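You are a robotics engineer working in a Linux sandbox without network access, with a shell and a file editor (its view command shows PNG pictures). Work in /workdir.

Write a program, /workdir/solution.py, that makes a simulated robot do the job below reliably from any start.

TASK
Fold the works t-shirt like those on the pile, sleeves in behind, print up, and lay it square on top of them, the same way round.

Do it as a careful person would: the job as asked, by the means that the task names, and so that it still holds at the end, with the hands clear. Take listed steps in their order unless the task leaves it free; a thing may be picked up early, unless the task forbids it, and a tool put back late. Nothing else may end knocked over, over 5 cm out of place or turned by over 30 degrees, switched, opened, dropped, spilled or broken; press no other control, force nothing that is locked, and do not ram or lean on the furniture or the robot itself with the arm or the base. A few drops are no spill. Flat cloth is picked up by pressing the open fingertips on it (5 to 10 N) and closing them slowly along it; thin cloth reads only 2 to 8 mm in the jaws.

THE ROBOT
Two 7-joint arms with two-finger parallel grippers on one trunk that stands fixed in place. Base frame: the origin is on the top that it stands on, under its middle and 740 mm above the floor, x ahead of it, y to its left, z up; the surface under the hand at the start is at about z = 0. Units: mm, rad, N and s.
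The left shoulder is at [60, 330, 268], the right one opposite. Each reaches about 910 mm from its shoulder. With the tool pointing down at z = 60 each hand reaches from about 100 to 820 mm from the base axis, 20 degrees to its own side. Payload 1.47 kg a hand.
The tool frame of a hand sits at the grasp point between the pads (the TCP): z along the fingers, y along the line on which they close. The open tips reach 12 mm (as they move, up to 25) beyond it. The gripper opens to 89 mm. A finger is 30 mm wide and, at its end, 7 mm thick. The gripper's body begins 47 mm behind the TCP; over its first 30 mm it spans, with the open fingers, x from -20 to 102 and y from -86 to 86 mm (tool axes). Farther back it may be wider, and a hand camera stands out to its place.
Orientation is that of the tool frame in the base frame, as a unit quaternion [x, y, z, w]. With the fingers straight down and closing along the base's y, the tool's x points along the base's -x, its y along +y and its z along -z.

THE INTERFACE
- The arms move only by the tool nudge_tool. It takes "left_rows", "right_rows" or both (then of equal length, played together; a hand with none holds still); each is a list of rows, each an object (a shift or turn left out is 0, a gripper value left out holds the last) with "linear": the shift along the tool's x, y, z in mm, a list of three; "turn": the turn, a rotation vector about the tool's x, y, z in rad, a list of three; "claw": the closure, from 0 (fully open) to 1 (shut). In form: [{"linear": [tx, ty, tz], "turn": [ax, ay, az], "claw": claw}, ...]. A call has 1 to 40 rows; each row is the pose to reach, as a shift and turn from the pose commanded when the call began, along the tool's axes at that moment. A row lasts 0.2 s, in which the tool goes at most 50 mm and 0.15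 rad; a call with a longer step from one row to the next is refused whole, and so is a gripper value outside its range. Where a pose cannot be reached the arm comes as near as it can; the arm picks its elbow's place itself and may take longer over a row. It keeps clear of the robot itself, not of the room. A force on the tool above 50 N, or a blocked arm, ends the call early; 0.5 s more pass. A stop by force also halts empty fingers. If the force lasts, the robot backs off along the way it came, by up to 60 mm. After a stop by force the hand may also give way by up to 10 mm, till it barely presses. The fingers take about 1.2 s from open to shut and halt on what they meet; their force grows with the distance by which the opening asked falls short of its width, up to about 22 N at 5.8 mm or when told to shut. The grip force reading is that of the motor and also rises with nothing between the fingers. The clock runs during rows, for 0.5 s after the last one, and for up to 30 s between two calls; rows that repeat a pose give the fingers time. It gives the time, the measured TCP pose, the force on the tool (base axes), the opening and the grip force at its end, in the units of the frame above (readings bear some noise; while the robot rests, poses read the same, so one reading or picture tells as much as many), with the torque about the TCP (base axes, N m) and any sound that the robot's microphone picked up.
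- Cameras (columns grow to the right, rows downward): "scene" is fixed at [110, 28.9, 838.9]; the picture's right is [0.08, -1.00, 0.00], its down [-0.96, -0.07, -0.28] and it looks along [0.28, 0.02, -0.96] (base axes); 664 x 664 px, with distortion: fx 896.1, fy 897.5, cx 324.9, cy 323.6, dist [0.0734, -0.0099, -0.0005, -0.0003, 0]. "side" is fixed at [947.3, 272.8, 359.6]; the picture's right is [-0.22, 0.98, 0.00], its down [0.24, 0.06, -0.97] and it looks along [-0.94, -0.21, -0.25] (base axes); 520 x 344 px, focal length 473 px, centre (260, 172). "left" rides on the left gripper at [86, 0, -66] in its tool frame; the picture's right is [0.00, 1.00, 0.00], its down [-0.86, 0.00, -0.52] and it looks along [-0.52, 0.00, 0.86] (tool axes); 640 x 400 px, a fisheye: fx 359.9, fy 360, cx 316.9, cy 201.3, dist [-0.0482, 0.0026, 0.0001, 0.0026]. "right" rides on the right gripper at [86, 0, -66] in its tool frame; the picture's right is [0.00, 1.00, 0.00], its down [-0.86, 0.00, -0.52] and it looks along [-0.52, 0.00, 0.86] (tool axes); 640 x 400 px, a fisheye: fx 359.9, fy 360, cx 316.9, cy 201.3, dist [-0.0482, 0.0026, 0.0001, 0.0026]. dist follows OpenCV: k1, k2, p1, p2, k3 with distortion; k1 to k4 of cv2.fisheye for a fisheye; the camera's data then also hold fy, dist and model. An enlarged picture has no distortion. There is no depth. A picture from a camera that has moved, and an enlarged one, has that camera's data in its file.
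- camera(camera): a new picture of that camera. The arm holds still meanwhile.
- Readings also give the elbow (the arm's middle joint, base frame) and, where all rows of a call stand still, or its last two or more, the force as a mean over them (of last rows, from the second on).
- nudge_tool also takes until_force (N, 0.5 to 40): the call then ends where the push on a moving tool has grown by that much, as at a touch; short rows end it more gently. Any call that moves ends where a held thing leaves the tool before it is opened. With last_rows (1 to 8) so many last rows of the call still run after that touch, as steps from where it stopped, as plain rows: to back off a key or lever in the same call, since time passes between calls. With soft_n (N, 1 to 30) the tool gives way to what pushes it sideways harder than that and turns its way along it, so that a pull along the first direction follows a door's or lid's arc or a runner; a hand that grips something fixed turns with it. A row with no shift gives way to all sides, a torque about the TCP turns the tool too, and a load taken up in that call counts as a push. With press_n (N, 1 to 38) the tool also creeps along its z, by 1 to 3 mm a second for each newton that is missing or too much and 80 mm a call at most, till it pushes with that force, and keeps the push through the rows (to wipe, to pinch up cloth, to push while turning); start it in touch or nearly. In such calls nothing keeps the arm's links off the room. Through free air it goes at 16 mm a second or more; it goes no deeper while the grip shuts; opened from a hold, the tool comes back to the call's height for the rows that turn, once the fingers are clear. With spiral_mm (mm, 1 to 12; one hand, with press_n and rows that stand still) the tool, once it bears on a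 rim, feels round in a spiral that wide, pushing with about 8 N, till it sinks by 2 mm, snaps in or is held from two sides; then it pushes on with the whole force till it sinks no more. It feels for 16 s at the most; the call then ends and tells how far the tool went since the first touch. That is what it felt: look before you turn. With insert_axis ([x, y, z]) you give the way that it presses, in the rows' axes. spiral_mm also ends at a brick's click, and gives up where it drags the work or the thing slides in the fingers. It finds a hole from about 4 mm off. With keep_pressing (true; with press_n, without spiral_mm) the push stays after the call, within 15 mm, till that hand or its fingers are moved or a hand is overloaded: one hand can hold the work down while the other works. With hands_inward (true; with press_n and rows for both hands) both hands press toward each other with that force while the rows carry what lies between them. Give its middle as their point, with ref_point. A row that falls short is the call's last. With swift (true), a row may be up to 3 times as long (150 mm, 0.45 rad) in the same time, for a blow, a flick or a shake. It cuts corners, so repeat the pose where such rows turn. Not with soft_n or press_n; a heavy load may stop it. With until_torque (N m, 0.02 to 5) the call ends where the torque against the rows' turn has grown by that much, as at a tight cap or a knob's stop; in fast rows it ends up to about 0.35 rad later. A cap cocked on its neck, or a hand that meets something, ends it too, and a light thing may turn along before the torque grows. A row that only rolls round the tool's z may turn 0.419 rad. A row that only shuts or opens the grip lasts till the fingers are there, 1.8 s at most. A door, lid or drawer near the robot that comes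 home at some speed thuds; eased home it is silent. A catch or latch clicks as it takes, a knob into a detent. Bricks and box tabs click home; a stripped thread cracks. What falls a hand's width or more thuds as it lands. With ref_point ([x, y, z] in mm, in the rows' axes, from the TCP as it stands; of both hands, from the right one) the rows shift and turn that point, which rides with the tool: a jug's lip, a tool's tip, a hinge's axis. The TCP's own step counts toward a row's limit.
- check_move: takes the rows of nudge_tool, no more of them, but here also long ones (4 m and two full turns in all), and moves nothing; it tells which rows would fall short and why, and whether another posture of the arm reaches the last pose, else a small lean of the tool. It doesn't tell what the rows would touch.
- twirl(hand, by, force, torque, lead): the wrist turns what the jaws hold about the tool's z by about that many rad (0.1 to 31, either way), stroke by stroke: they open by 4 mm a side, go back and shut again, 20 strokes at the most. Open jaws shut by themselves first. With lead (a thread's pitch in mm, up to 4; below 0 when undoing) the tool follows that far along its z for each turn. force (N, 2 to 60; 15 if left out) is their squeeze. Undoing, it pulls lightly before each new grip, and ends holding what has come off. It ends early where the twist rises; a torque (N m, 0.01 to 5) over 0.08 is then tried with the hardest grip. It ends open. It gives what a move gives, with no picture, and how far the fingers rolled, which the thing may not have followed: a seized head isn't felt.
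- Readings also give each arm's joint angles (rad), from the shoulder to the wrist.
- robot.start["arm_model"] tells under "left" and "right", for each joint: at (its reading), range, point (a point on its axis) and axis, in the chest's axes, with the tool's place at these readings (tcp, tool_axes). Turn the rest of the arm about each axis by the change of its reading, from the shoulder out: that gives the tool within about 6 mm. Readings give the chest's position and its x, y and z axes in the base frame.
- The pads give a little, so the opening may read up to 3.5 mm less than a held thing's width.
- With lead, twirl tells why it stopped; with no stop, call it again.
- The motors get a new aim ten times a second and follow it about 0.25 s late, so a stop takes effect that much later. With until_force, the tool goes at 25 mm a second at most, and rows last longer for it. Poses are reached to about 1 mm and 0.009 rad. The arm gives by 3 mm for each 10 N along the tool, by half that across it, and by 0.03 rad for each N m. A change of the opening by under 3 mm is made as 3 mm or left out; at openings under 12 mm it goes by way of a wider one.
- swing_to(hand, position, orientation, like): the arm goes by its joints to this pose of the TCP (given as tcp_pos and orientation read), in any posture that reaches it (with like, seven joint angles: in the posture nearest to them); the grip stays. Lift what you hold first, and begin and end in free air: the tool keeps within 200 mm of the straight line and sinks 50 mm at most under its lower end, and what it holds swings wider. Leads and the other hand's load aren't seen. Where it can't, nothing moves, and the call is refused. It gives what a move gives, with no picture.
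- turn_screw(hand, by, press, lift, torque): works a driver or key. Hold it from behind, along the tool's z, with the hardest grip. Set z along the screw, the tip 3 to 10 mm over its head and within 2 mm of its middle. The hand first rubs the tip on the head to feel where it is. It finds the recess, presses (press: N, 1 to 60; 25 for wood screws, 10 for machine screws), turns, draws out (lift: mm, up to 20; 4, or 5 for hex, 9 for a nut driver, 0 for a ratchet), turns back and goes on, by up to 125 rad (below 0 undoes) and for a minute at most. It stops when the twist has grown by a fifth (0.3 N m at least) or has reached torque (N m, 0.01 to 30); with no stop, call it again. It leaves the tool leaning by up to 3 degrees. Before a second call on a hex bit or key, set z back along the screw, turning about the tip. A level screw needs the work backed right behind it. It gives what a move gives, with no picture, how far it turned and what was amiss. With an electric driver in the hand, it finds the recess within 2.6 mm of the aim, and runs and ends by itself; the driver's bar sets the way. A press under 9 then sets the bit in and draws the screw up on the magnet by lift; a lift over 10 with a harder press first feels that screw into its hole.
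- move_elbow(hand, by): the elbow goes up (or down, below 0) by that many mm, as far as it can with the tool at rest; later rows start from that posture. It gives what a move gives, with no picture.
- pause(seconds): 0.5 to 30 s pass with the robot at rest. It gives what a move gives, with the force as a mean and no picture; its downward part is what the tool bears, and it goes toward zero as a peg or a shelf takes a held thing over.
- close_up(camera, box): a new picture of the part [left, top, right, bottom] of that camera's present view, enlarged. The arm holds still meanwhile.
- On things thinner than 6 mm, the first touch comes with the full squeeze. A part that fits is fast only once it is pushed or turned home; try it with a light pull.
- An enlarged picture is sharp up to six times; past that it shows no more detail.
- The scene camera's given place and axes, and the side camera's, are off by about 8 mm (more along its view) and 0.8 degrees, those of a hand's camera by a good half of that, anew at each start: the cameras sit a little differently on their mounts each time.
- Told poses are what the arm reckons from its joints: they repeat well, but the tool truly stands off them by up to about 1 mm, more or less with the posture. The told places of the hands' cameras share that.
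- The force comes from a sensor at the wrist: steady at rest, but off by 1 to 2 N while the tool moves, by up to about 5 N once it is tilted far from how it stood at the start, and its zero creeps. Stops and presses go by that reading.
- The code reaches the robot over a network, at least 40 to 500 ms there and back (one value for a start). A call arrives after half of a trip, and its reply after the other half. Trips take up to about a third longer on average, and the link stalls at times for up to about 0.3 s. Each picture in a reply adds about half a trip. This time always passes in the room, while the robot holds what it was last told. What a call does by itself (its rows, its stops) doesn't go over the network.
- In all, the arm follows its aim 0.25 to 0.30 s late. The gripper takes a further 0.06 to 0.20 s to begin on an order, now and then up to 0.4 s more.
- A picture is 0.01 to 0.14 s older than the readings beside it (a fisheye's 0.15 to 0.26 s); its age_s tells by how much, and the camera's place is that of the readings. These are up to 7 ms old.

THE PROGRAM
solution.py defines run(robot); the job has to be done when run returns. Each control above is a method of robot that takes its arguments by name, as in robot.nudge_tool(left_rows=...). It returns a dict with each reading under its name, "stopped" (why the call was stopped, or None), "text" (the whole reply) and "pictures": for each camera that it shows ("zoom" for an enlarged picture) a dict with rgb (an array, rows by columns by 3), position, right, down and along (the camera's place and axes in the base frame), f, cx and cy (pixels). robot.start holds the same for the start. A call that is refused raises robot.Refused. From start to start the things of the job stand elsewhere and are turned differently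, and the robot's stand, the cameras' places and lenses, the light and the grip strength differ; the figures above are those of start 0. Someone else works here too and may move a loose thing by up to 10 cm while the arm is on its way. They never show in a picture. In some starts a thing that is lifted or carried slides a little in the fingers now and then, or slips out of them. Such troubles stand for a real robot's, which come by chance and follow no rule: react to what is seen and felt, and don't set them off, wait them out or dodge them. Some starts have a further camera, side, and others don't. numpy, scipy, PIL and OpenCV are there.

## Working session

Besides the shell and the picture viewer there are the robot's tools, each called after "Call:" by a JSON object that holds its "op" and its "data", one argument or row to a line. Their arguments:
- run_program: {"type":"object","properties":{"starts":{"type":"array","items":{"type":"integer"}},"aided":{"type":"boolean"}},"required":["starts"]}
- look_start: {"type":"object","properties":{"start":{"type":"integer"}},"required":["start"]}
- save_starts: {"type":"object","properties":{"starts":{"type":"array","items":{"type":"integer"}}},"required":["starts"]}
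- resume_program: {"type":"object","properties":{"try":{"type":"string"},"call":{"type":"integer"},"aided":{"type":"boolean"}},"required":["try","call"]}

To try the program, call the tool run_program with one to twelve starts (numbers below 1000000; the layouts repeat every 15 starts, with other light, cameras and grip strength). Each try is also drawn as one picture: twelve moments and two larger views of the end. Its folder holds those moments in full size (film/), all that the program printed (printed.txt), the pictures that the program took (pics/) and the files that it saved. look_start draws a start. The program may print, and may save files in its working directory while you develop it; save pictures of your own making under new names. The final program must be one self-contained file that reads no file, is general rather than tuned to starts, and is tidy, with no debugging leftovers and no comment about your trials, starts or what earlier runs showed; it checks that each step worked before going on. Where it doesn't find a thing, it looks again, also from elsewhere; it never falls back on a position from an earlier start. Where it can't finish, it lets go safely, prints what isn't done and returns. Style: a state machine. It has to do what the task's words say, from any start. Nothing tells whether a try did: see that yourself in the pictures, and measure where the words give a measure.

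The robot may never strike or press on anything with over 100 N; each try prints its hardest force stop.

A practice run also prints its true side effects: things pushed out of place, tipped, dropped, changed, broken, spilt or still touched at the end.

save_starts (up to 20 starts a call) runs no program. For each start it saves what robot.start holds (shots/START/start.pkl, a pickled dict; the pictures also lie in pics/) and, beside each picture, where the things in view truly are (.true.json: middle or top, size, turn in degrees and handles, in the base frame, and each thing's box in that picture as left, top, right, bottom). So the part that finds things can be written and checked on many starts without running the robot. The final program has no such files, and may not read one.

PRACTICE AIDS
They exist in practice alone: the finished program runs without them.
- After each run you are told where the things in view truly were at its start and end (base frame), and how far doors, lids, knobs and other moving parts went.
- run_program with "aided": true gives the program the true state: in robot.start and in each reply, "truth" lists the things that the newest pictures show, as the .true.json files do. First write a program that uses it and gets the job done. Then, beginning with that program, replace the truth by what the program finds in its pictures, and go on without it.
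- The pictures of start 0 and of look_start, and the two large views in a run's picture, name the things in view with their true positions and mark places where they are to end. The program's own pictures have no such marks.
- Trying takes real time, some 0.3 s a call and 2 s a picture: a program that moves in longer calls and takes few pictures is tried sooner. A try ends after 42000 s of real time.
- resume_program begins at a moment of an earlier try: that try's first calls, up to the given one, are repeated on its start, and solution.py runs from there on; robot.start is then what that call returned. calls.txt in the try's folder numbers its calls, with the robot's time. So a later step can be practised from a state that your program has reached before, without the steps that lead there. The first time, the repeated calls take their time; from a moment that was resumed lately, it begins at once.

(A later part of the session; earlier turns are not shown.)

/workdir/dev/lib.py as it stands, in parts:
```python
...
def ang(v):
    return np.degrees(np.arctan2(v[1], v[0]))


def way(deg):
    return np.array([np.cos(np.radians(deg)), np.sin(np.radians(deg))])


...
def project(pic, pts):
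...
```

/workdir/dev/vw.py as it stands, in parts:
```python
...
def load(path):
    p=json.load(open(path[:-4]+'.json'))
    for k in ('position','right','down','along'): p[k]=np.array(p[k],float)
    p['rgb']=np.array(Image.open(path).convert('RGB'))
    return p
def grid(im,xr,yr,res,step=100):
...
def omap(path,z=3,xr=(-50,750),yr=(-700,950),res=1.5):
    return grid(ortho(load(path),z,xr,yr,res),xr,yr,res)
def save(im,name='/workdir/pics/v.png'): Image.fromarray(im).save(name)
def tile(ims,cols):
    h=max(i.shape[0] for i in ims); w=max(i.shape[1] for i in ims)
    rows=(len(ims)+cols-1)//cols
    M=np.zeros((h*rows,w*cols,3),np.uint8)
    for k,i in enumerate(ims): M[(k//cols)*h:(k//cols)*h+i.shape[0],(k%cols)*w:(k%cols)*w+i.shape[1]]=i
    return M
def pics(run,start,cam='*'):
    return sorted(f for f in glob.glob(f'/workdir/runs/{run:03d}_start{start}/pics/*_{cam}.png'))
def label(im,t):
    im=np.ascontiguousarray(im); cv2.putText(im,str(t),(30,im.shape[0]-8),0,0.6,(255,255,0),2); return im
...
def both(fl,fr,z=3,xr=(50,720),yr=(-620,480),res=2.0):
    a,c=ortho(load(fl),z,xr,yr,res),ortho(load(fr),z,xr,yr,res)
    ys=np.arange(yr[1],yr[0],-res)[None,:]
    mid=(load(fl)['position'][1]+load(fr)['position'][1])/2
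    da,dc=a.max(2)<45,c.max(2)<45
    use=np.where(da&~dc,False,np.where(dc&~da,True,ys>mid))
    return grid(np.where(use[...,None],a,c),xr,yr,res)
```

```bash
cd /workdir/dev; cut -c1-230 ../runs/007_start9/log.txt; ls ../runs/007_start9/pics/*.png | xargs -n1 basename | tr '\n' ' '; for s in 9 1 10 4 0 12 11 8 3 2; do tail -1 ../runs/007_start$s/log.txt | cut -c1-40; done
```

```text
#1 move t=5.7/18 | [247, 174, 60, 155, 0, 0] F[0.1, -0.3, 0.2] w45.1 e[-23, 356, 553] | [548, 88, 60, 0, 0, 0] F[0.7, -0.1, 0.3] w45.1 e[218, -141, 436]  
#2 move t=6.7/39 | [247, 174, 30, 155, 0, 0] F[0.0, 0.0, 0.0] w45.1 e[17, 334, 563] | [547, 88, 31, 0, 0, 0] F[0.3, 0.3, 0.4] w45.1 e[220, -133, 424]  
#3 shut t=10.1/224 | [248, 172, 27, 155, 0, 0] F[0.3, 0.0, 7.2] w3.8 e[23, 331, 563] | [549, 89, 27, -1, 0, 0] F[-0.1, -0.7, 6.8] w3.8 e[222, -133, 422]
#6 move t=15.0/480 | [658, 39, 622, 90, 60, -1] F[0.1, -2.1, -0.9] w3.8 e[156, 271, 544] | [663, -450, 535, -90, 55, 0] F[-0.1, 2.1, -0.3] w3.5 e[77, -375, 562]  
#7 move t=19.4/678 | [221, 40, 289, 96, -20, 0] F[-0.2, -3.0, -1.3] w3.8 e[6, 340, 561] | [253, -458, 143, -84, -25, 1] F[0.2, 2.4, 1.3] w3.5 e[-37, -445, 525]  
   truth {'own_corners': [[583.0, -441.0, 2.0], [245.0, -479.0, 119.0], [240.0, 96.0, 251.0], [665.0, -2.0, -24.0]], 'neck': [335.0, 135.0, 2.0], 'top_z': 284.0, 'corners': [[240.0, -484.0, 110.0], [583.0, -441.0, 2.0], [653.0, 25
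#9 move t=22.5/845 | [325, 50, 41, 96, -30, 0] F[-0.4, -1.4, -0.1] w3.8 e[194, 258, 524] | [300, -455, 42, -84, -30, 0] F[0.3, 1.0, 0.8] w3.5 e[161, -289, 545]  
#11 move t=24.9/935 | [352, 51, 106, 96, -30, 0] F[-0.2, -0.1, -0.3] w33.9 e[178, 270, 534] | [328, -455, 107, -84, -30, -1] F[0.1, -0.2, 0.8] w33.6 e[118, -332, 560]  
#12 move t=28.4/945 | [396, 200, 460, 5, -10, 0] F[0.2, 0.0, 0.4] w88.3 e[67, 325, 566] | [396, -201, 461, -5, -10, 0] F[0.3, -0.1, 0.2] w89.0 e[96, -385, 558]  
   truth {'own_corners': [[595.0, -442.0, 2.0], [311.0, -464.0, 8.0], [326.0, 94.0, 4.0], [669.0, -3.0, -17.0]], 'neck': [337.0, 138.0, 2.0], 'top_z': 41.0, 'corners': [[230.0, -475.0, 3.0], [595.0, -442.0, 2.0], [648.0, 24.0, 3.0
   s3 3.3808177581861933 265.43669048868327
#15 move t=32.0/957 | [611, -16, 58, 93, 0, 0] F[-0.1, 0.1, -0.1] w44.8 e[272, 201, 432] | [571, -423, 59, -87, 0, 0] F[-0.1, 0.0, 0.7] w45.1 e[242, -233, 482]  
#16 move t=33.1/977 | [612, -17, 31, 93, 0, 0] F[-0.2, 0.2, 0.1] w44.8 e[279, 197, 420] | [572, -421, 32, -87, 0, 0] F[-0.4, -0.1, 0.4] w45.1 e[255, -233, 470]  
#17 shut t=39.4/1353 | [614, -18, 27, 93, 0, 0] F[-1.3, 0.3, 7.0] w4.5 e[280, 197, 418] | [574, -421, 27, -87, 0, 0] F[-0.4, 0.8, 7.0] w3.5 e[258, -234, 469]
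#20 move t=43.3/1633 | [362, -28, 37, 93, 30, 2] F[0.3, -0.6, 0.5] w4.5 e[124, 214, 535] | [401, -431, 38, -87, 30, 2] F[-0.4, 0.4, 0.5] w3.5 e[82, -460, 535]  
#22 move t=45.8/1746 | [334, -30, 101, 93, 30, 2] F[0.2, 0.1, -0.2] w34.6 e[94, 266, 557] | [372, -432, 103, -86, 30, 2] F[0.0, 0.3, 0.0] w33.6 e[-34, -358, 549]  
   risk 22 right -113 553 [ 395. -200.  460.   -5.  -10.    0.]
#23 move t=49.2/1775 | [393, 201, 460, 5, -10, -1] F[-0.5, -0.3, 0.0] w89.0 e[92, 388, 558] | [396, -202, 461, -5, -10, 0] F[0.1, -0.4, 0.0] w89.0 e[67, -321, 565]  
   truth {'own_corners': [[410.0, -450.0, 13.0], [327.0, -465.0, 8.0], [341.0, 90.0, 3.0], [415.0, -5.0, 21.0]], 'neck': [351.0, 134.0, 2.0], 'top_z': 63.0, 'corners': [[247.0, -478.0, 3.0], [489.0, -455.0, 2.0], [483.0, 121.0, 5.
#26 move t=55.1/1797 | [475, 104, 60, 182, 0, 0] F[-0.1, -0.1, -0.1] w44.8 e[153, 228, 532] | [232, 98, 62, 1, 0, 0] F[-0.2, 0.7, 0.0] w44.8 e[158, -240, 534]  
#27 move t=56.1/1820 | [474, 103, 33, 182, 0, 0] F[-0.2, -0.2, -0.1] w44.8 e[163, 215, 522] | [230, 94, 33, 2, 0, 0] F[0.1, 0.3, 0.6] w44.8 e[173, -228, 524]  
#28 shut t=62.3/2194 | [474, 102, 29, 181, 0, 0] F[-1.2, -0.7, 7.3] w3.8 e[166, 213, 520] | [231, 96, 29, 2, 0, 0] F[0.2, 0.5, 8.0] w6.4 e[175, -225, 522]
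#31 move t=65.1/2346 | [473, 189, 344, 182, 0, 0] F[-1.0, 0.0, -0.4] w3.2 e[80, 351, 564] | [228, 180, 343, 1, -1, 0] F[0.1, 0.2, 0.2] w6.1 e[142, -232, 537]  
   truth {'own_corners': [[379.0, -172.0, 13.0], [326.0, -183.0, 8.0], [340.0, 175.0, 281.0], [394.0, 105.0, 156.0]], 'neck': [353.0, 215.0, 323.0], 'top_z': 351.0, 'corners': [[238.0, -199.0, 10.0], [483.0, -187.0, 4.0], [483.0, 
   s4 end 412.4369969370052 322
#34 move t=70.8/2625 | [485, -156, 51, 182, 0, 15] F[0.1, -0.6, 0.3] w3.5 e[206, 92, 370] | [237, -162, 52, 2, -1, 15] F[0.5, 1.0, 1.7] w6.1 e[71, -552, 466]  
#36 move t=73.7/2755 | [485, -169, 119, 182, 0, 15] F[0.2, -0.2, 0.1] w33.6 e[216, 94, 362] | [238, -177, 120, 2, -1, 15] F[0.1, 0.5, 0.5] w33.9 e[16, -599, 388]  
   risk 36 left 67 654 [395. 200. 460.   5. -10.   0.]
   risk 36 right -91 553 [ 395. -200.  460.   -5.  -10.    0.]
#37 move t=75.7/2790 | [484, -169, 162, 182, 0, 15] F[0.3, -0.6, 0.6] w89.0 e[233, 97, 333] | [340, -177, 181, 2, -1, 15] F[0.1, 0.4, 0.8] w89.0 e[84, -577, 432] ['left  row 3 (row 3: the arm is stretched; short by 18.0 mm and 0.0
000_left.png 000_right.png 000_scene.png 000_side.png 005_left.png 006_right.png 010_scene.png 012_scene.png 016_left.png 017_right.png 022_left.png 023_right.png 025_scene.png 029_left.png 030_right.png 036_left.png 037_right.png 039_scene.png 040_side.png 043_scene.png 046_scene.png 047_side.png #37 move t=75.7/2790 | [484, -169, 162, 
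#23 move t=50.7/1811 | [393, -24, 236, 7
   truth {'own_corners': [[403.0, -170.0
   truth {'own_corners': [[393.0, -217.0
#37 move t=79.0/2800 | [486, -172, 150, 
#37 move t=77.4/2781 | [486, -171, 152, 
#37 move t=80.9/2930 | [483, -169, 162, 
#37 move t=86.7/2985 | [483, -168, 172, 
#37 move t=77.8/2856 | [485, -168, 163, 
#23 move t=49.9/1768 | [372, 24, 237, 71
```

```bash
cd /workdir/dev; cat > /tmp/a.py <<'E'
from vw import *
ims=[]
for s in [9,1,10,4,0,12,11,8,3,2]:
    L,R=pics(7,s,'left'),pics(7,s,'right')
    ims.append(label(both(L[2],R[2],xr=(150,700),yr=(-520,250),res=2.0),s))
save(tile(ims,4),'/workdir/pics/v.png')
ims=[]
for s in [9,10,4,0,12,11,8,3]:
    L,R=pics(7,s,'left'),pics(7,s,'right')
    ims.append(label(both(L[4],R[4],xr=(150,700),yr=(-520,250),res=2.0),s))
save(tile(ims,4),'/workdir/pics/v2.png')
E
PYTHONPATH=. python3 /tmp/a.py
```

```text
Traceback (most recent call last):
  File "/tmp/a.py", line 1, in <module>
    from vw import *
  File "/workdir/dev/vw.py", line 2, in <module>
    from lib import *
  File "/workdir/dev/lib.py", line 3, in <module>
    import cv2
ModuleNotFoundError: No module named 'cv2'
```

View /workdir/pics/v.png

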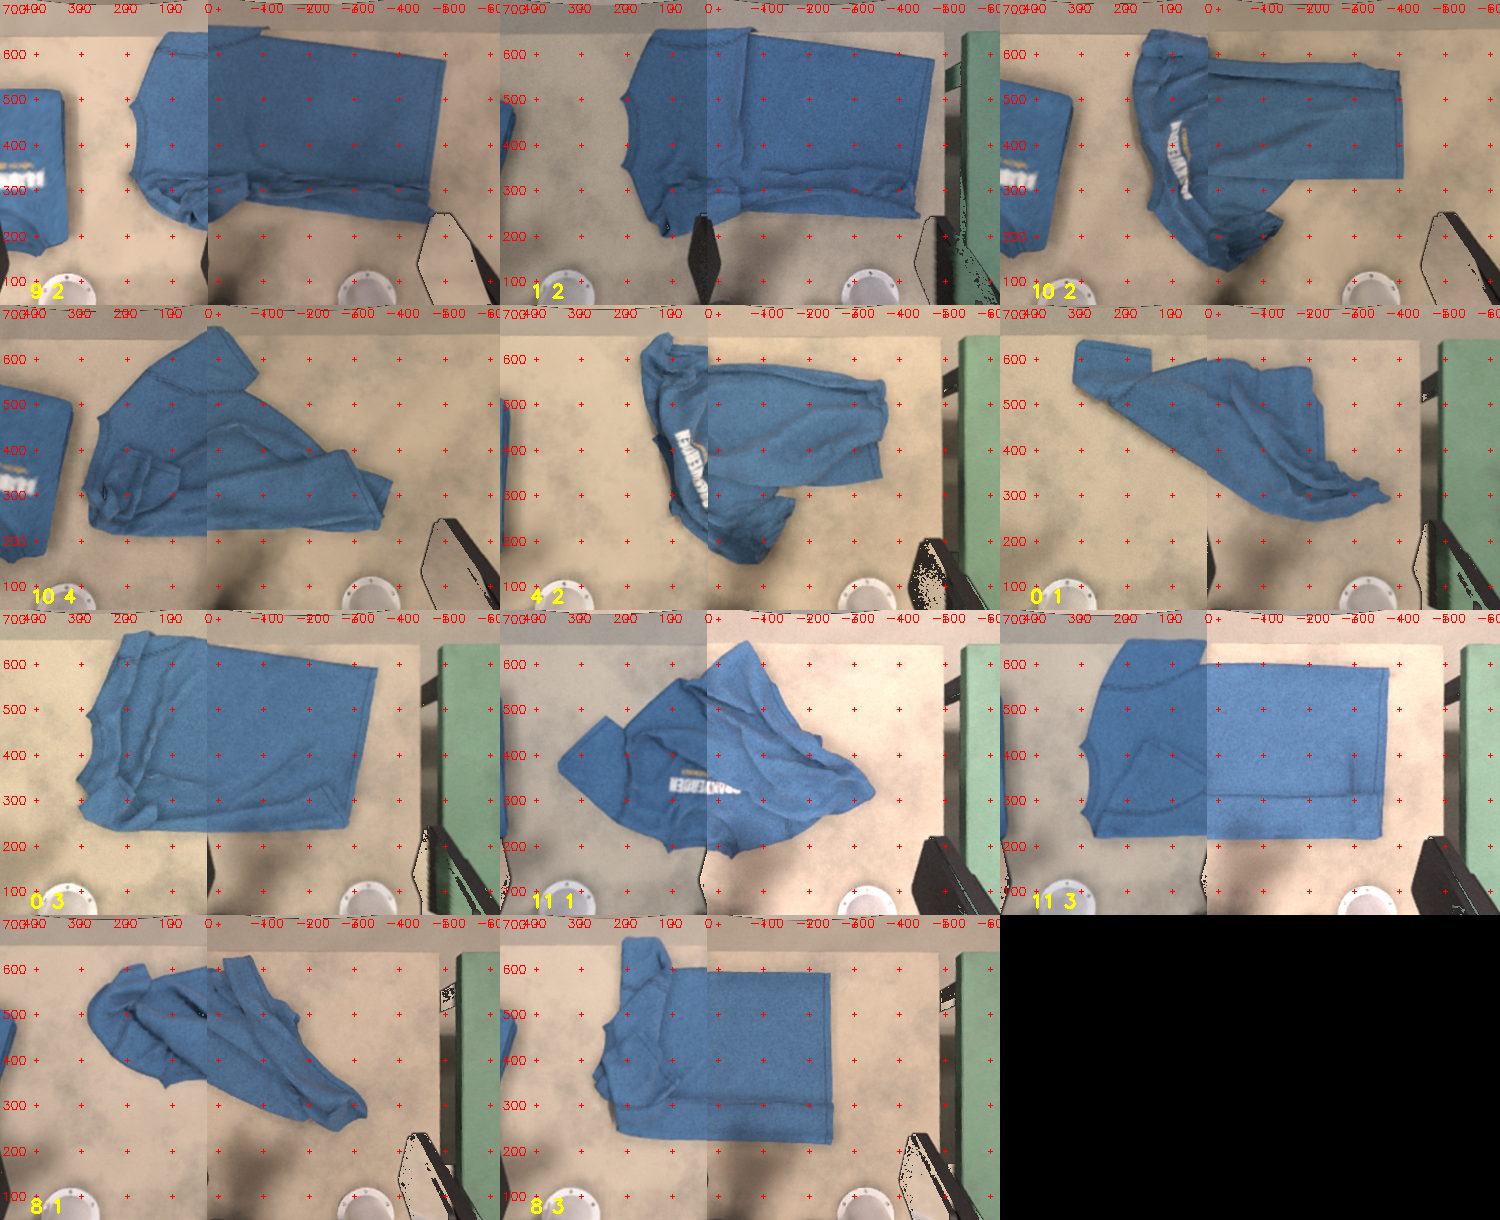

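View /workdir/pics/v2.png

```text
The path /workdir/pics/v2.png does not exist. Please provide a valid path.
```

```bash
cd /workdir/dev; cat > py <<'E'
#!/bin/bash
cd /workdir/dev; PYTHONPATH=/workdir/dev:$PYTHONPATH python3 "$@"
E
chmod +x py; ./py /tmp/a.py
```

```text
(no output)
```

View /workdir/pics/v.png

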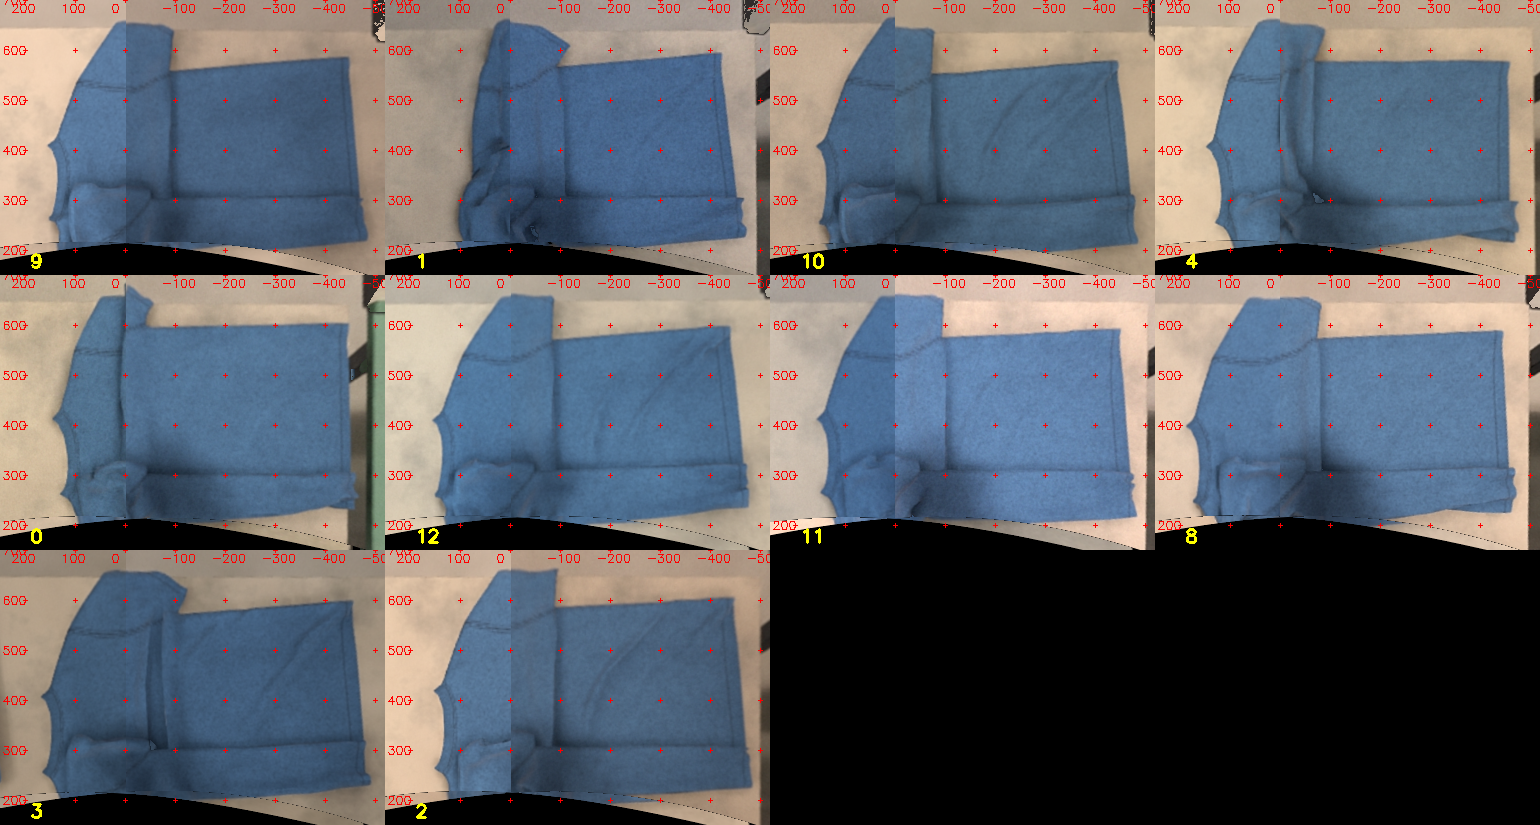

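View /workdir/pics/v2.png

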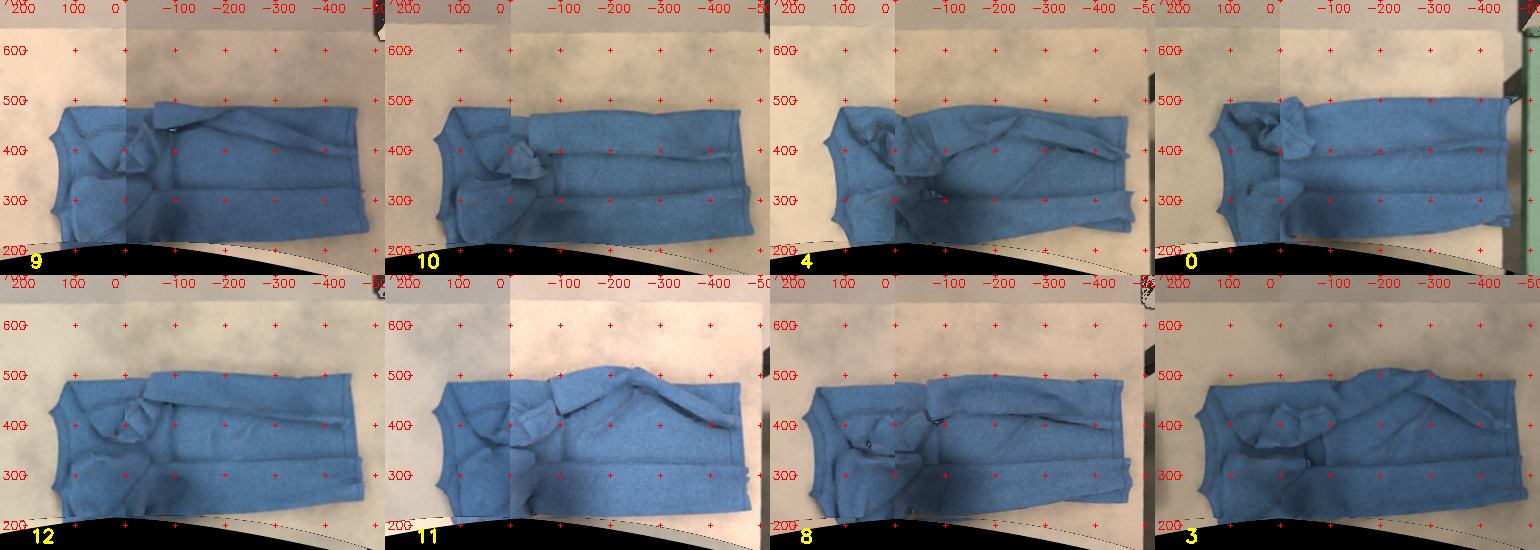

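```bash
cd /workdir/dev; cat > /tmp/a.py <<'E'
from vw import *
ims=[]
for s in [9,10,4,0,12,11,8,3]:
    S=pics(7,s,'scene')
    f=S[-1] if s not in(10,4) else None
    if f: ims.append(label(omap(f,15,xr=(150,600),yr=(-300,250),res=1.5),s))
    else:
        L,R=pics(7,s,'left'),pics(7,s,'right')
        ims.append(label(both(L[6],R[6],z=15,xr=(150,600),yr=(-300,250),res=1.5),s))
save(tile(ims,4),'/workdir/pics/v.png')
ims=[]
for s in [9,10,4]:
  for f in pics(7,s,'side')[1:]: ims.append(label(load(f)['rgb'],f'{s} '+f[-12:-9]))
save(tile(ims,3),'/workdir/pics/v2.png')
E
./py /tmp/a.py; tail -22 ../runs/007_start10/log.txt | cut -c1-130;  tail -14 ../runs/007_start4/log.txt | cut -c1-130; tail -1 ../runs/007_start1/log.txt; tail -1 ../runs/007_start2/log.txt
```

```text
#27 move t=54.5/1682 | [468, 106, 33, 183, 0, 0] F[0.2, 0.2, 0.3] w44.3 e[170, 236, 528] | [224, 92, 34, 3, 0, 0] F[0.0, 0.1, 0.3]
#28 shut t=60.8/2030 | [469, 104, 30, 183, 0, 0] F[0.3, -0.9, 5.8] w4.0 e[173, 234, 526] | [225, 94, 29, 3, 0, 0] F[0.1, 0.3, 6.0]
#31 move t=63.9/2211 | [465, 192, 344, 183, 0, 0] F[0.3, 0.1, -0.4] w1.9 e[69, 347, 565] | [216, 178, 343, 3, 0, 0] F[0.4, 0.1, -0
   truth {'own_corners': [[401.0, -187.0, 13.0], [336.0, -209.0, 6.0], [336.0, 174.0, 283.0], [412.0, 124.0, 144.0]], 'neck': [344
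   s4 end 433.8902786329948 322
#34 move t=68.9/2463 | [482, -154, 52, 183, -1, 15] F[0.4, 0.5, 0.1] w2.5 e[218, 103, 378] | [234, -165, 52, 3, -1, 15] F[0.4, 0.5
#36 move t=72.2/2604 | [482, -168, 119, 183, -1, 15] F[0.9, 0.6, -0.2] w34.4 e[221, 101, 368] | [234, -180, 120, 3, -1, 15] F[0.3,
   risk 36 left 67 652 [395. 200. 460.   5. -10.   0.]
   risk 36 right -96 553 [ 395. -200.  460.   -5.  -10.    0.]
#37 move t=78.4/2627 | [397, 201, 460, 5, -10, 0] F[-0.4, 0.5, -0.3] w88.7 e[71, 336, 565] | [395, -198, 461, -5, -10, 0] F[0.3, -
   truth {'own_corners': [[404.0, -192.0, 12.0], [338.0, -216.0, 5.0], [324.0, -149.0, 18.0], [438.0, -22.0, 21.0]], 'neck': [364.
#40 move t=81.3/2641 | [419, 521, 381, 30, -10, 0] F[-0.4, 0.3, 0.3] w88.7 e[74, 362, 564] | [395, -199, 460, -5, -10, 0] F[0.2, -
pile {'name': 'folded works t-shirt', 'centre': [358.0, 479.0, 29.0], 'size': [286.0, 372.0, 20.0], 'yaw': 79.0, 'tilt': 0, 'foot_
#42 move t=83.4/2650 | [420, 520, 381, 30, -10, 0] F[0.0, 0.8, -0.2] w88.7 e[74, 362, 564] | [419, -351, 250, -30, 0, 0] F[0.3, -0
#43 move t=88.5/2667 | [325, 138, 63, 186, 0, 0] F[0.4, 0.3, 0.3] w54.9 e[56, 306, 565] | [419, -351, 250, -30, 0, 0] F[0.4, 0.0, 
#44 move t=89.6/2694 | [326, 138, 35, 186, 0, 0] F[0.5, 0.1, 0.5] w54.9 e[90, 300, 563] | [419, -351, 250, -30, 0, 0] F[0.4, 0.0, 
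#45 shut t=92.3/2816 | [328, 136, 29, 186, 0, 0] F[0.0, 0.2, 6.9] w0.0 e[100, 299, 561] | [419, -351, 250, -30, 0, 0] F[0.3, 0.0, 
#47 move t=95.4/2875 | [334, 386, 147, 186, 0, 0] F[0.3, 0.2, 0.0] w0.0 e[-53, 317, 543] | [419, -351, 250, -30, 0, 0] F[0.4, -0.1
#50 move t=101.3/2896 | [515, 449, 79, 79, 0, 0] F[0.3, 0.5, 0.2] w0.0 e[175, 354, 542] | [419, -351, 250, -30, 0, 0] F[0.3, -0.2,
#52 move t=103.6/2904 | [514, 449, 149, 79, 0, 0] F[0.2, 0.0, -0.1] w34.1 e[138, 348, 555] | [419, -351, 250, -30, 0, 0] F[0.5, -0
#53 move t=106.0/2910 | [340, 479, 401, 20, -10, 0] F[-0.5, 0.6, 0.1] w88.7 e[-12, 361, 555] | [419, -351, 250, -30, 0, 0] F[0.4, 
   truth {'own_corners': [[403.0, -170.0, 12.0], [338.0, -194.0, 5.0], [323.0, -126.0, 19.0], [435.0, 3.0, 20.0]], 'neck': [363.0,
#37 move t=88.6/2859 | [395, 200, 461, 5, -10, 0] F[-0.5, 0.0, -0.3] w88.9 e[79, 354, 564] | [395, -200, 460, -5, -10, 0] F[0.3, -
   truth {'own_corners': [[393.0, -217.0, 18.0], [309.0, -225.0, 7.0], [302.0, -115.0, 22.0], [495.0, -68.0, 15.0]], 'neck': [378.
#40 move t=92.6/2870 | [420, 519, 381, 30, -10, 0] F[-0.8, 0.2, -0.1] w88.9 e[67, 387, 560] | [395, -200, 460, -5, -10, 0] F[0.3, 
pile {'name': 'folded works t-shirt', 'centre': [335.0, 588.0, 29.0], 'size': [286.0, 372.0, 20.0], 'yaw': 88.0, 'tilt': 0, 'foot_
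#42 move t=95.2/2877 | [420, 519, 381, 30, -10, 0] F[-0.5, 0.1, -0.3] w88.9 e[66, 387, 560] | [420, -350, 250, -30, 0, 0] F[-0.3, 
   risk 42 left -93 503 [154. 197.  67. 202. -20.  -6.]
#43 move t=100.6/2887 | [155, 196, 66, 202, -20, -6] F[-0.6, 0.1, -0.5] w55.0 e[-89, 362, 524] | [421, -350, 250, -30, 0, 0] F[-0.
#44 move t=102.9/2892 | [154, 197, 39, 202, -18, -8] F[-0.7, -0.1, -0.2] w55.0 e[42, 537, 481] | [421, -350, 250, -30, 0, 0] F[-0.
#45 shut t=105.3/2897 | [151, 195, 30, 202, -18, -8] F[-0.3, 0.0, -0.4] w0.0 e[54, 525, 493] | [421, -350, 250, -30, 0, 0] F[-0.3,
#46 move t=110.0/2907 | [378, 202, 502, 172, -10, 0] F[-0.2, -0.2, -0.2] w0.0 e[175, 435, 522] | [421, -350, 250, -30, 0, 0] F[-0.
#50 move t=122.2/2936 | [494, 456, 79, 50, 0, 0] F[-0.8, 0.3, -0.4] w0.0 e[98, 601, 386] | [421, -350, 250, -30, 0, 0] F[-0.2, 0.0
#51 move t=124.5/2940 | [493, 457, 149, 50, 0, 0] F[-0.7, -0.1, -0.1] w33.9 e[88, 589, 411] | [421, -350, 250, -30, 0, 0] F[-0.1, 
#52 move t=126.9/2945 | [315, 588, 400, 20, -10, 0] F[-0.2, -0.2, -0.5] w88.5 e[0, 558, 450] | [421, -350, 250, -30, 0, 0] F[-0.2,
   truth {'own_corners': [[393.0, -217.0, 18.0], [309.0, -225.0, 7.0], [302.0, -115.0, 22.0], [495.0, -68.0, 15.0]], 'neck': [378.
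#23 move t=50.7/1811 | [393, -24, 236, 73, 20, 2] F[-0.2, -0.1, -0.3] w88.8 e[85, 310, 564] | [384, -374, 229, -67, 21, 4] F[0.3, 0.4, -0.6] w88.8 e[28, -350, 563] ['right row 5 (row 5: joint 1, 5 at its end (1 is at the shoulder); short by 11.0 mm and 0.052 rad)'] 
#23 move t=49.9/1768 | [372, 24, 237, 71, 20, 1] F[-0.3, -0.2, 0.0] w88.6 e[-27, 281, 548] | [386, -393, 210, -73, 24, 2] F[0.3, -0.1, -0.1] w88.9 e[25, -351, 563] ['right row 5 (row 5: joint 1, 5 at its end (1 is at the shoulder); short by 33.0 mm and 0.14 rad)'] 
```

View /workdir/pics/v.png

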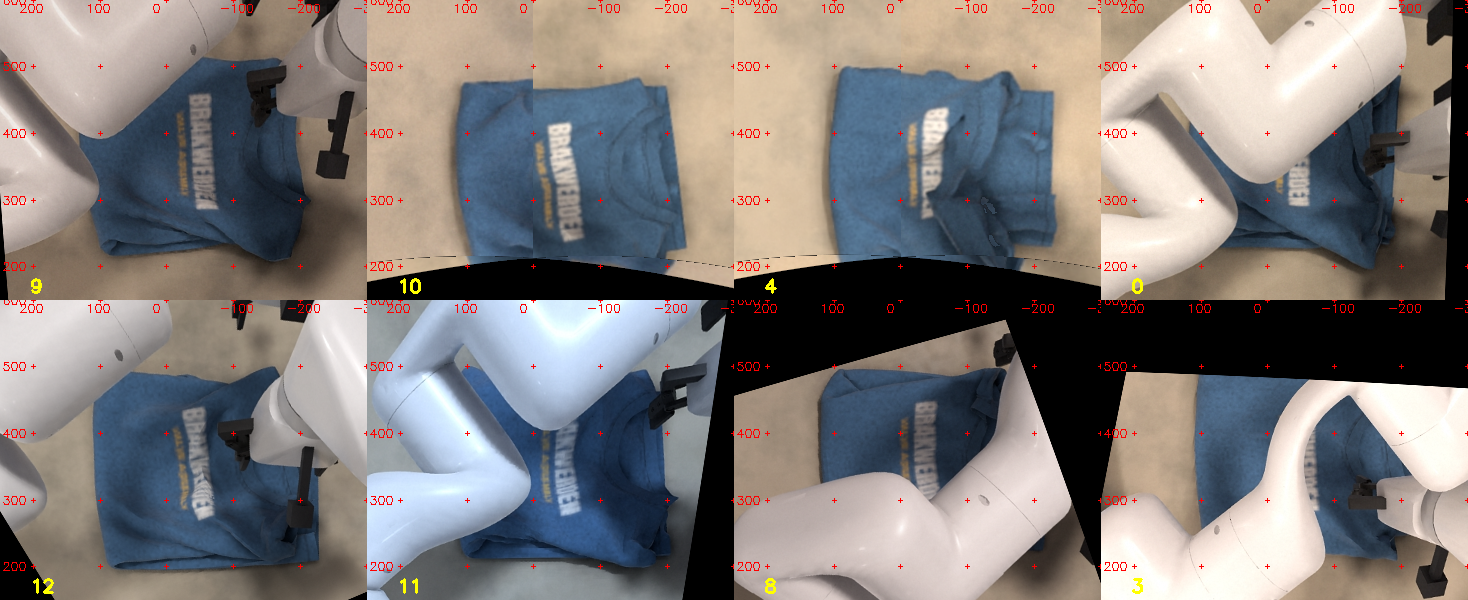

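View /workdir/pics/v2.png

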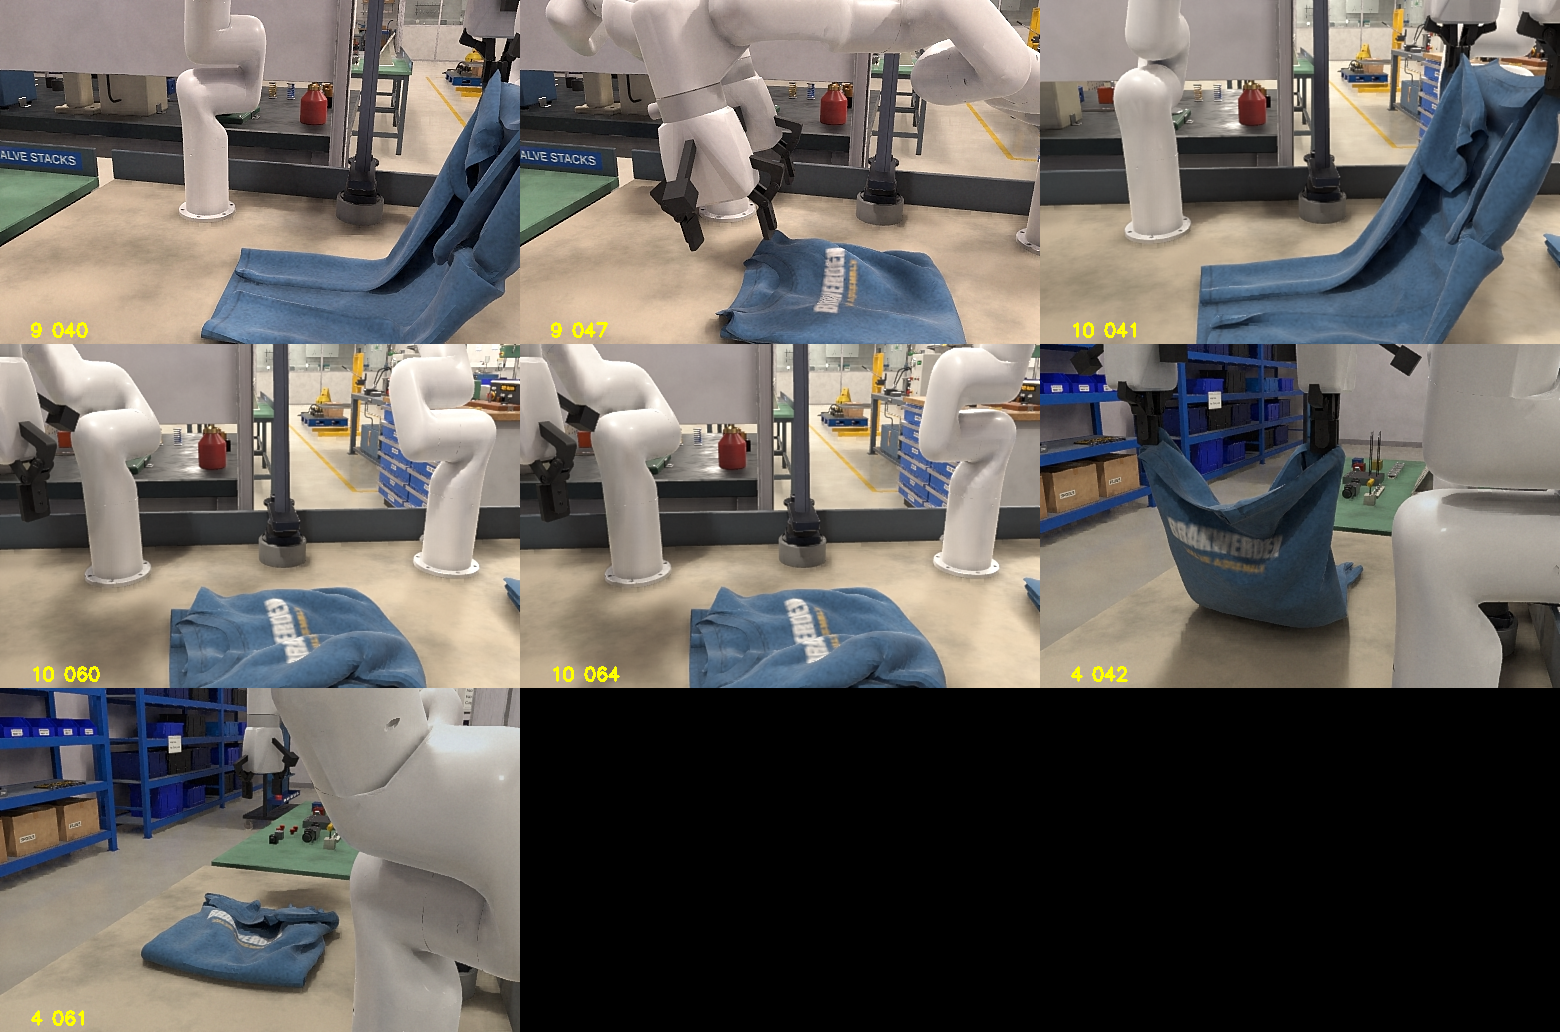

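```bash
cd /workdir/dev; cat > /tmp/a.py <<'E'
from vw import *
a=omap('/workdir/shots/9/pics/000_scene.png',5,xr=(100,660),yr=(-380,280),res=0.7)
save(cv2.convertScaleAbs(a,alpha=1.35),'/workdir/pics/v.png')
ims=[load(pics(7,s,'left')[1])['rgb'] for s in (9,12)]+[load(pics(7,9,'side')[0])['rgb'],load(pics(7,9,'left')[0])['rgb']]
save(cv2.convertScaleAbs(tile(ims,2),alpha=1.3),'/workdir/pics/v2.png')
E
./py /tmp/a.py
```

```text
(no output)
```

View /workdir/pics/v.png

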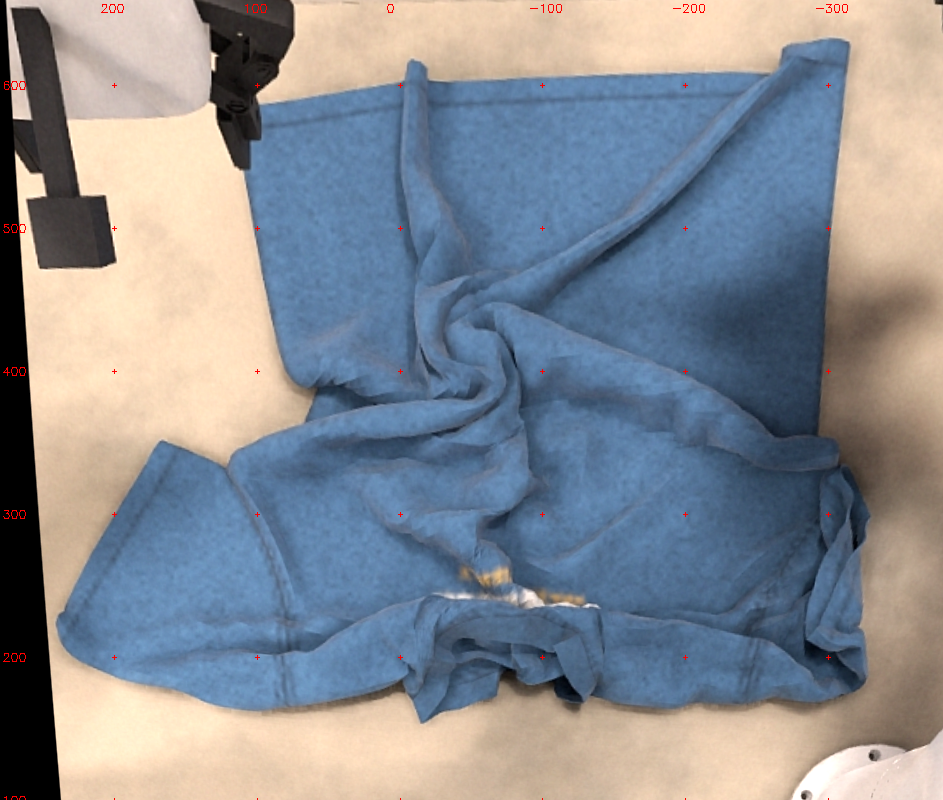

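View /workdir/pics/v2.png

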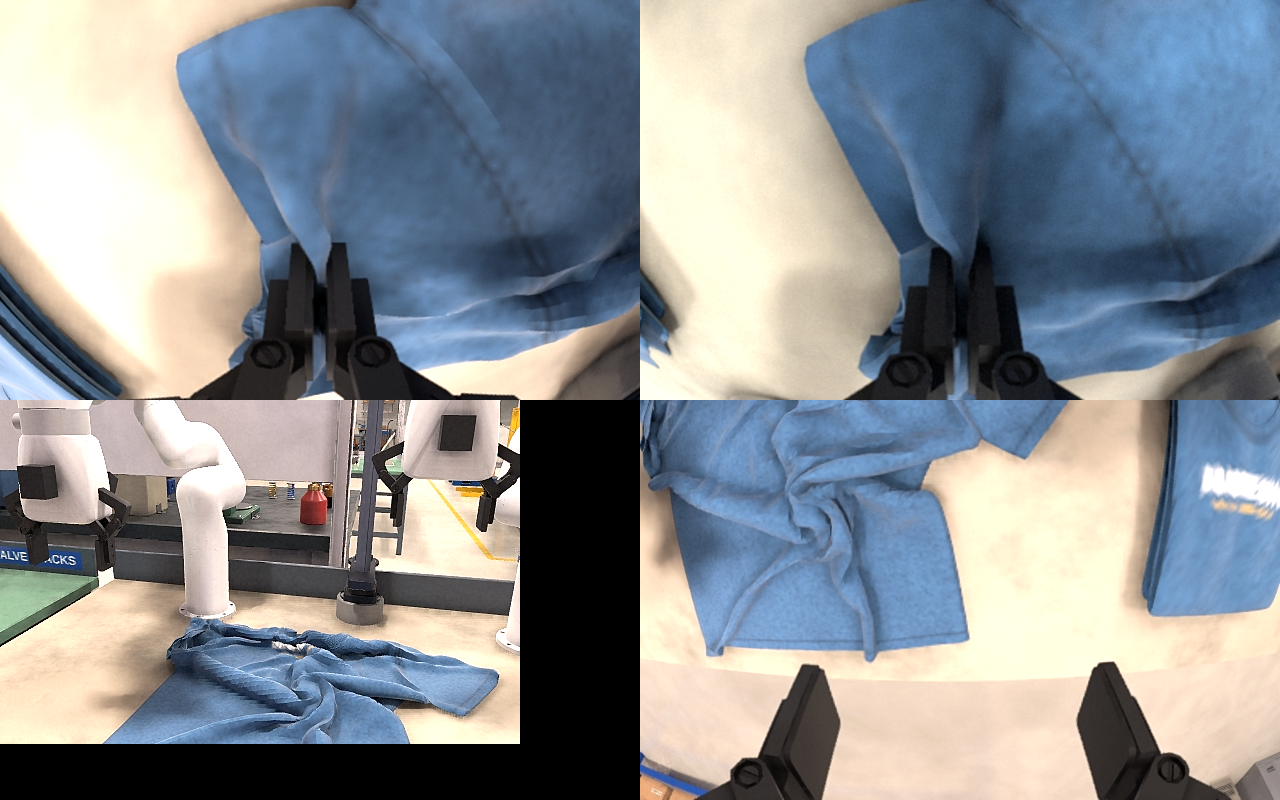

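```bash
cd /workdir/dev; python3 -c "
import pickle,json
s=pickle.load(open('/workdir/shots/1/start.pkl','rb'))
for h in ('left','right'):
    m=s['arm_model'][h]
    print(json.dumps(m)[:1500])
print([k for k in s])"; grep -n "^2[23]" ../runs/007_start1/calls.txt | cut -c1-400; head -c 600 ../runs/007_start1/calls.txt
```

```text
{"at": [0.9163, -0.40247, -0.71419, 2.22931, -0.27524, 1.23744, -2.80562], "range": [[-3.05433, 3.05433], [-2.02458, 2.05949], [-3.05433, 3.05433], [-0.05236, 3.15905], [-3.05433, 3.05433], [-1.65806, 3.10669], [-3.05433, 3.05433]], "point": [[60.0, 330.0, 0.0], [60.0, 330.0, 0.0], [-9.9, 421.1, 269.6], [39.6, 413.0, 285.2], [375.1, 318.3, 242.9], [375.1, 318.3, 242.9], [446.7, 293.4, 145.8]], "axis": [[0.0, 0.0, -1.0], [0.7934, 0.6087, 0.0], [0.2385, -0.3108, -0.9201], [0.2326, 0.9381, -0.2566], [-0.8917, 0.311, 0.3289], [0.3294, 0.9442, 0.0], [0.0017, -0.0006, 1.0]], "slides": [false, false, false, false, false, false, false], "tcp": [446.5, 293.4, -4.0], "tool_axes": [[-1.0, -0.0003, 0.0017], [-0.0003, 1.0, 0.0006], [-0.0017, 0.0006, -1.0]]}
{"at": [0.42499, 0.07592, 0.22585, 1.69698, -0.0171, 1.37026, -2.48657], "range": [[-3.05433, 3.05433], [-2.02458, 2.05949], [-3.05433, 3.05433], [-0.05236, 3.15905], [-3.05433, 3.05433], [-1.65806, 3.10669], [-3.05433, 3.05433]], "point": [[60.0, -330.0, 0.0], [60.0, -330.0, 0.0], [80.3, -320.8, 292.2], [121.9, -289.1, 288.3], [401.4, -76.7, 296.2], [401.4, -76.7, 296.2], [461.8, -30.4, 199.2]], "axis": [[0.0, 0.0, 1.0], [-0.4123, 0.911, 0.0], [0.0691, 0.0313, 0.9971], [-0.6053, 0.7958, 0.017], [0.778, 0.596, -0.1988], [-0.6081, 0.7939, 0.0002], [0.0002, 0.0004, -1.0]], "slides": [false, false, false, false, false, false, false], "tcp": [461.8, -30.4, 49.4], "tool_axes": [[-1.0, 0.0013, -0.0002], [0.0013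, 1.0, 0.0004], [0.0002, 0.0004, -1.0]]}
['stopped', 'text', 'time_s', 'left_tcp_pos', 'left_orientation', 'left_wrist_force', 'left_torque', 'left_grip_width', 'left_grip_force', 'left_joint angles', 'left_elbow', 'right_tcp_pos', 'right_orientation', 'right_wrist_force', 'right_torque', 'right_grip_width', 'right_grip_force', 'right_joint angles', 'right_elbow', 'chest position', 'chest axes', 'pictures', 'arm_model']
22:22 48.9 s nudge_tool
23:23 50.7 s nudge_tool
1 5.4 s nudge_tool
2 6.4 s nudge_tool
3 9.7 s nudge_tool
4 9.8 s camera
5 10.0 s camera
6 15.4 s nudge_tool
7 20.1 s nudge_tool
8 20.2 s camera
9 23.2 s nudge_tool
10 23.3 s camera
11 25.4 s nudge_tool
12 29.0 s nudge_tool
13 29.1 s camera
14 29.3 s camera
15 33.4 s nudge_tool
16 35.2 s nudge_tool
17 41.4 s nudge_tool
18 41.5 s camera
19 41.7 s camera
20 45.7 s nudge_tool
21 45.9 s camera
22 48.9 s nudge_tool
23 50.7 s nudge_tool
24 50.8 s camera
25 51.0 s camera
```

```bash
cd /workdir/dev; cat > /tmp/a.py <<'E'
from vw import *
ims=[]
for s,cam in [(9,'left'),(9,'scene'),(1,'scene'),(10,'scene'),(12,'scene'),(4,'left')]:
    t=[t for f in glob.glob(f'/workdir/shots/{s}/pics/*.true.json') for t in json.load(open(f))['things'] if 'own_corners' in t][0]
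    hn,hp,sp,sn=[np.array(c[:2]) for c in t['own_corners']]; neck=np.array(t['neck'][:2])
    rot=ang(hp-hn)-95
    p=load(f'/workdir/shots/{s}/pics/000_{cam}.png')
    res=1.0
    A,B=np.meshgrid(np.arange(460,-60,-res),np.arange(350,-120,-res),indexing='ij')
    P=neck+A[...,None]*way(rot)+B[...,None]*way(rot+90)
    u,v=project(p,np.concatenate([P,np.full(A.shape+(1,),4)],-1))
    im=cv2.remap(p['rgb'],u.astype('f4'),v.astype('f4'),1)
    im=grid(cv2.convertScaleAbs(im,alpha=1.3),(-60,460),(-120,350),res,50)
    for c in (hp,sp,neck):
        a,b=(c-neck)@way(rot),(c-neck)@way(rot+90)
        cv2.circle(im,(int(350-b),int(460-a)),3,(255,255,0),-1)
        if s==9 and cam=='left': print(a,b)
    ims.append(label(im,f'{s} {cam}'))
save(tile(ims,3))
E
./py /tmp/a.py
```

```text
391.39446869163294 181.31290598739622
13.001076199928196 298.04525162740583
0.0 0.0
```

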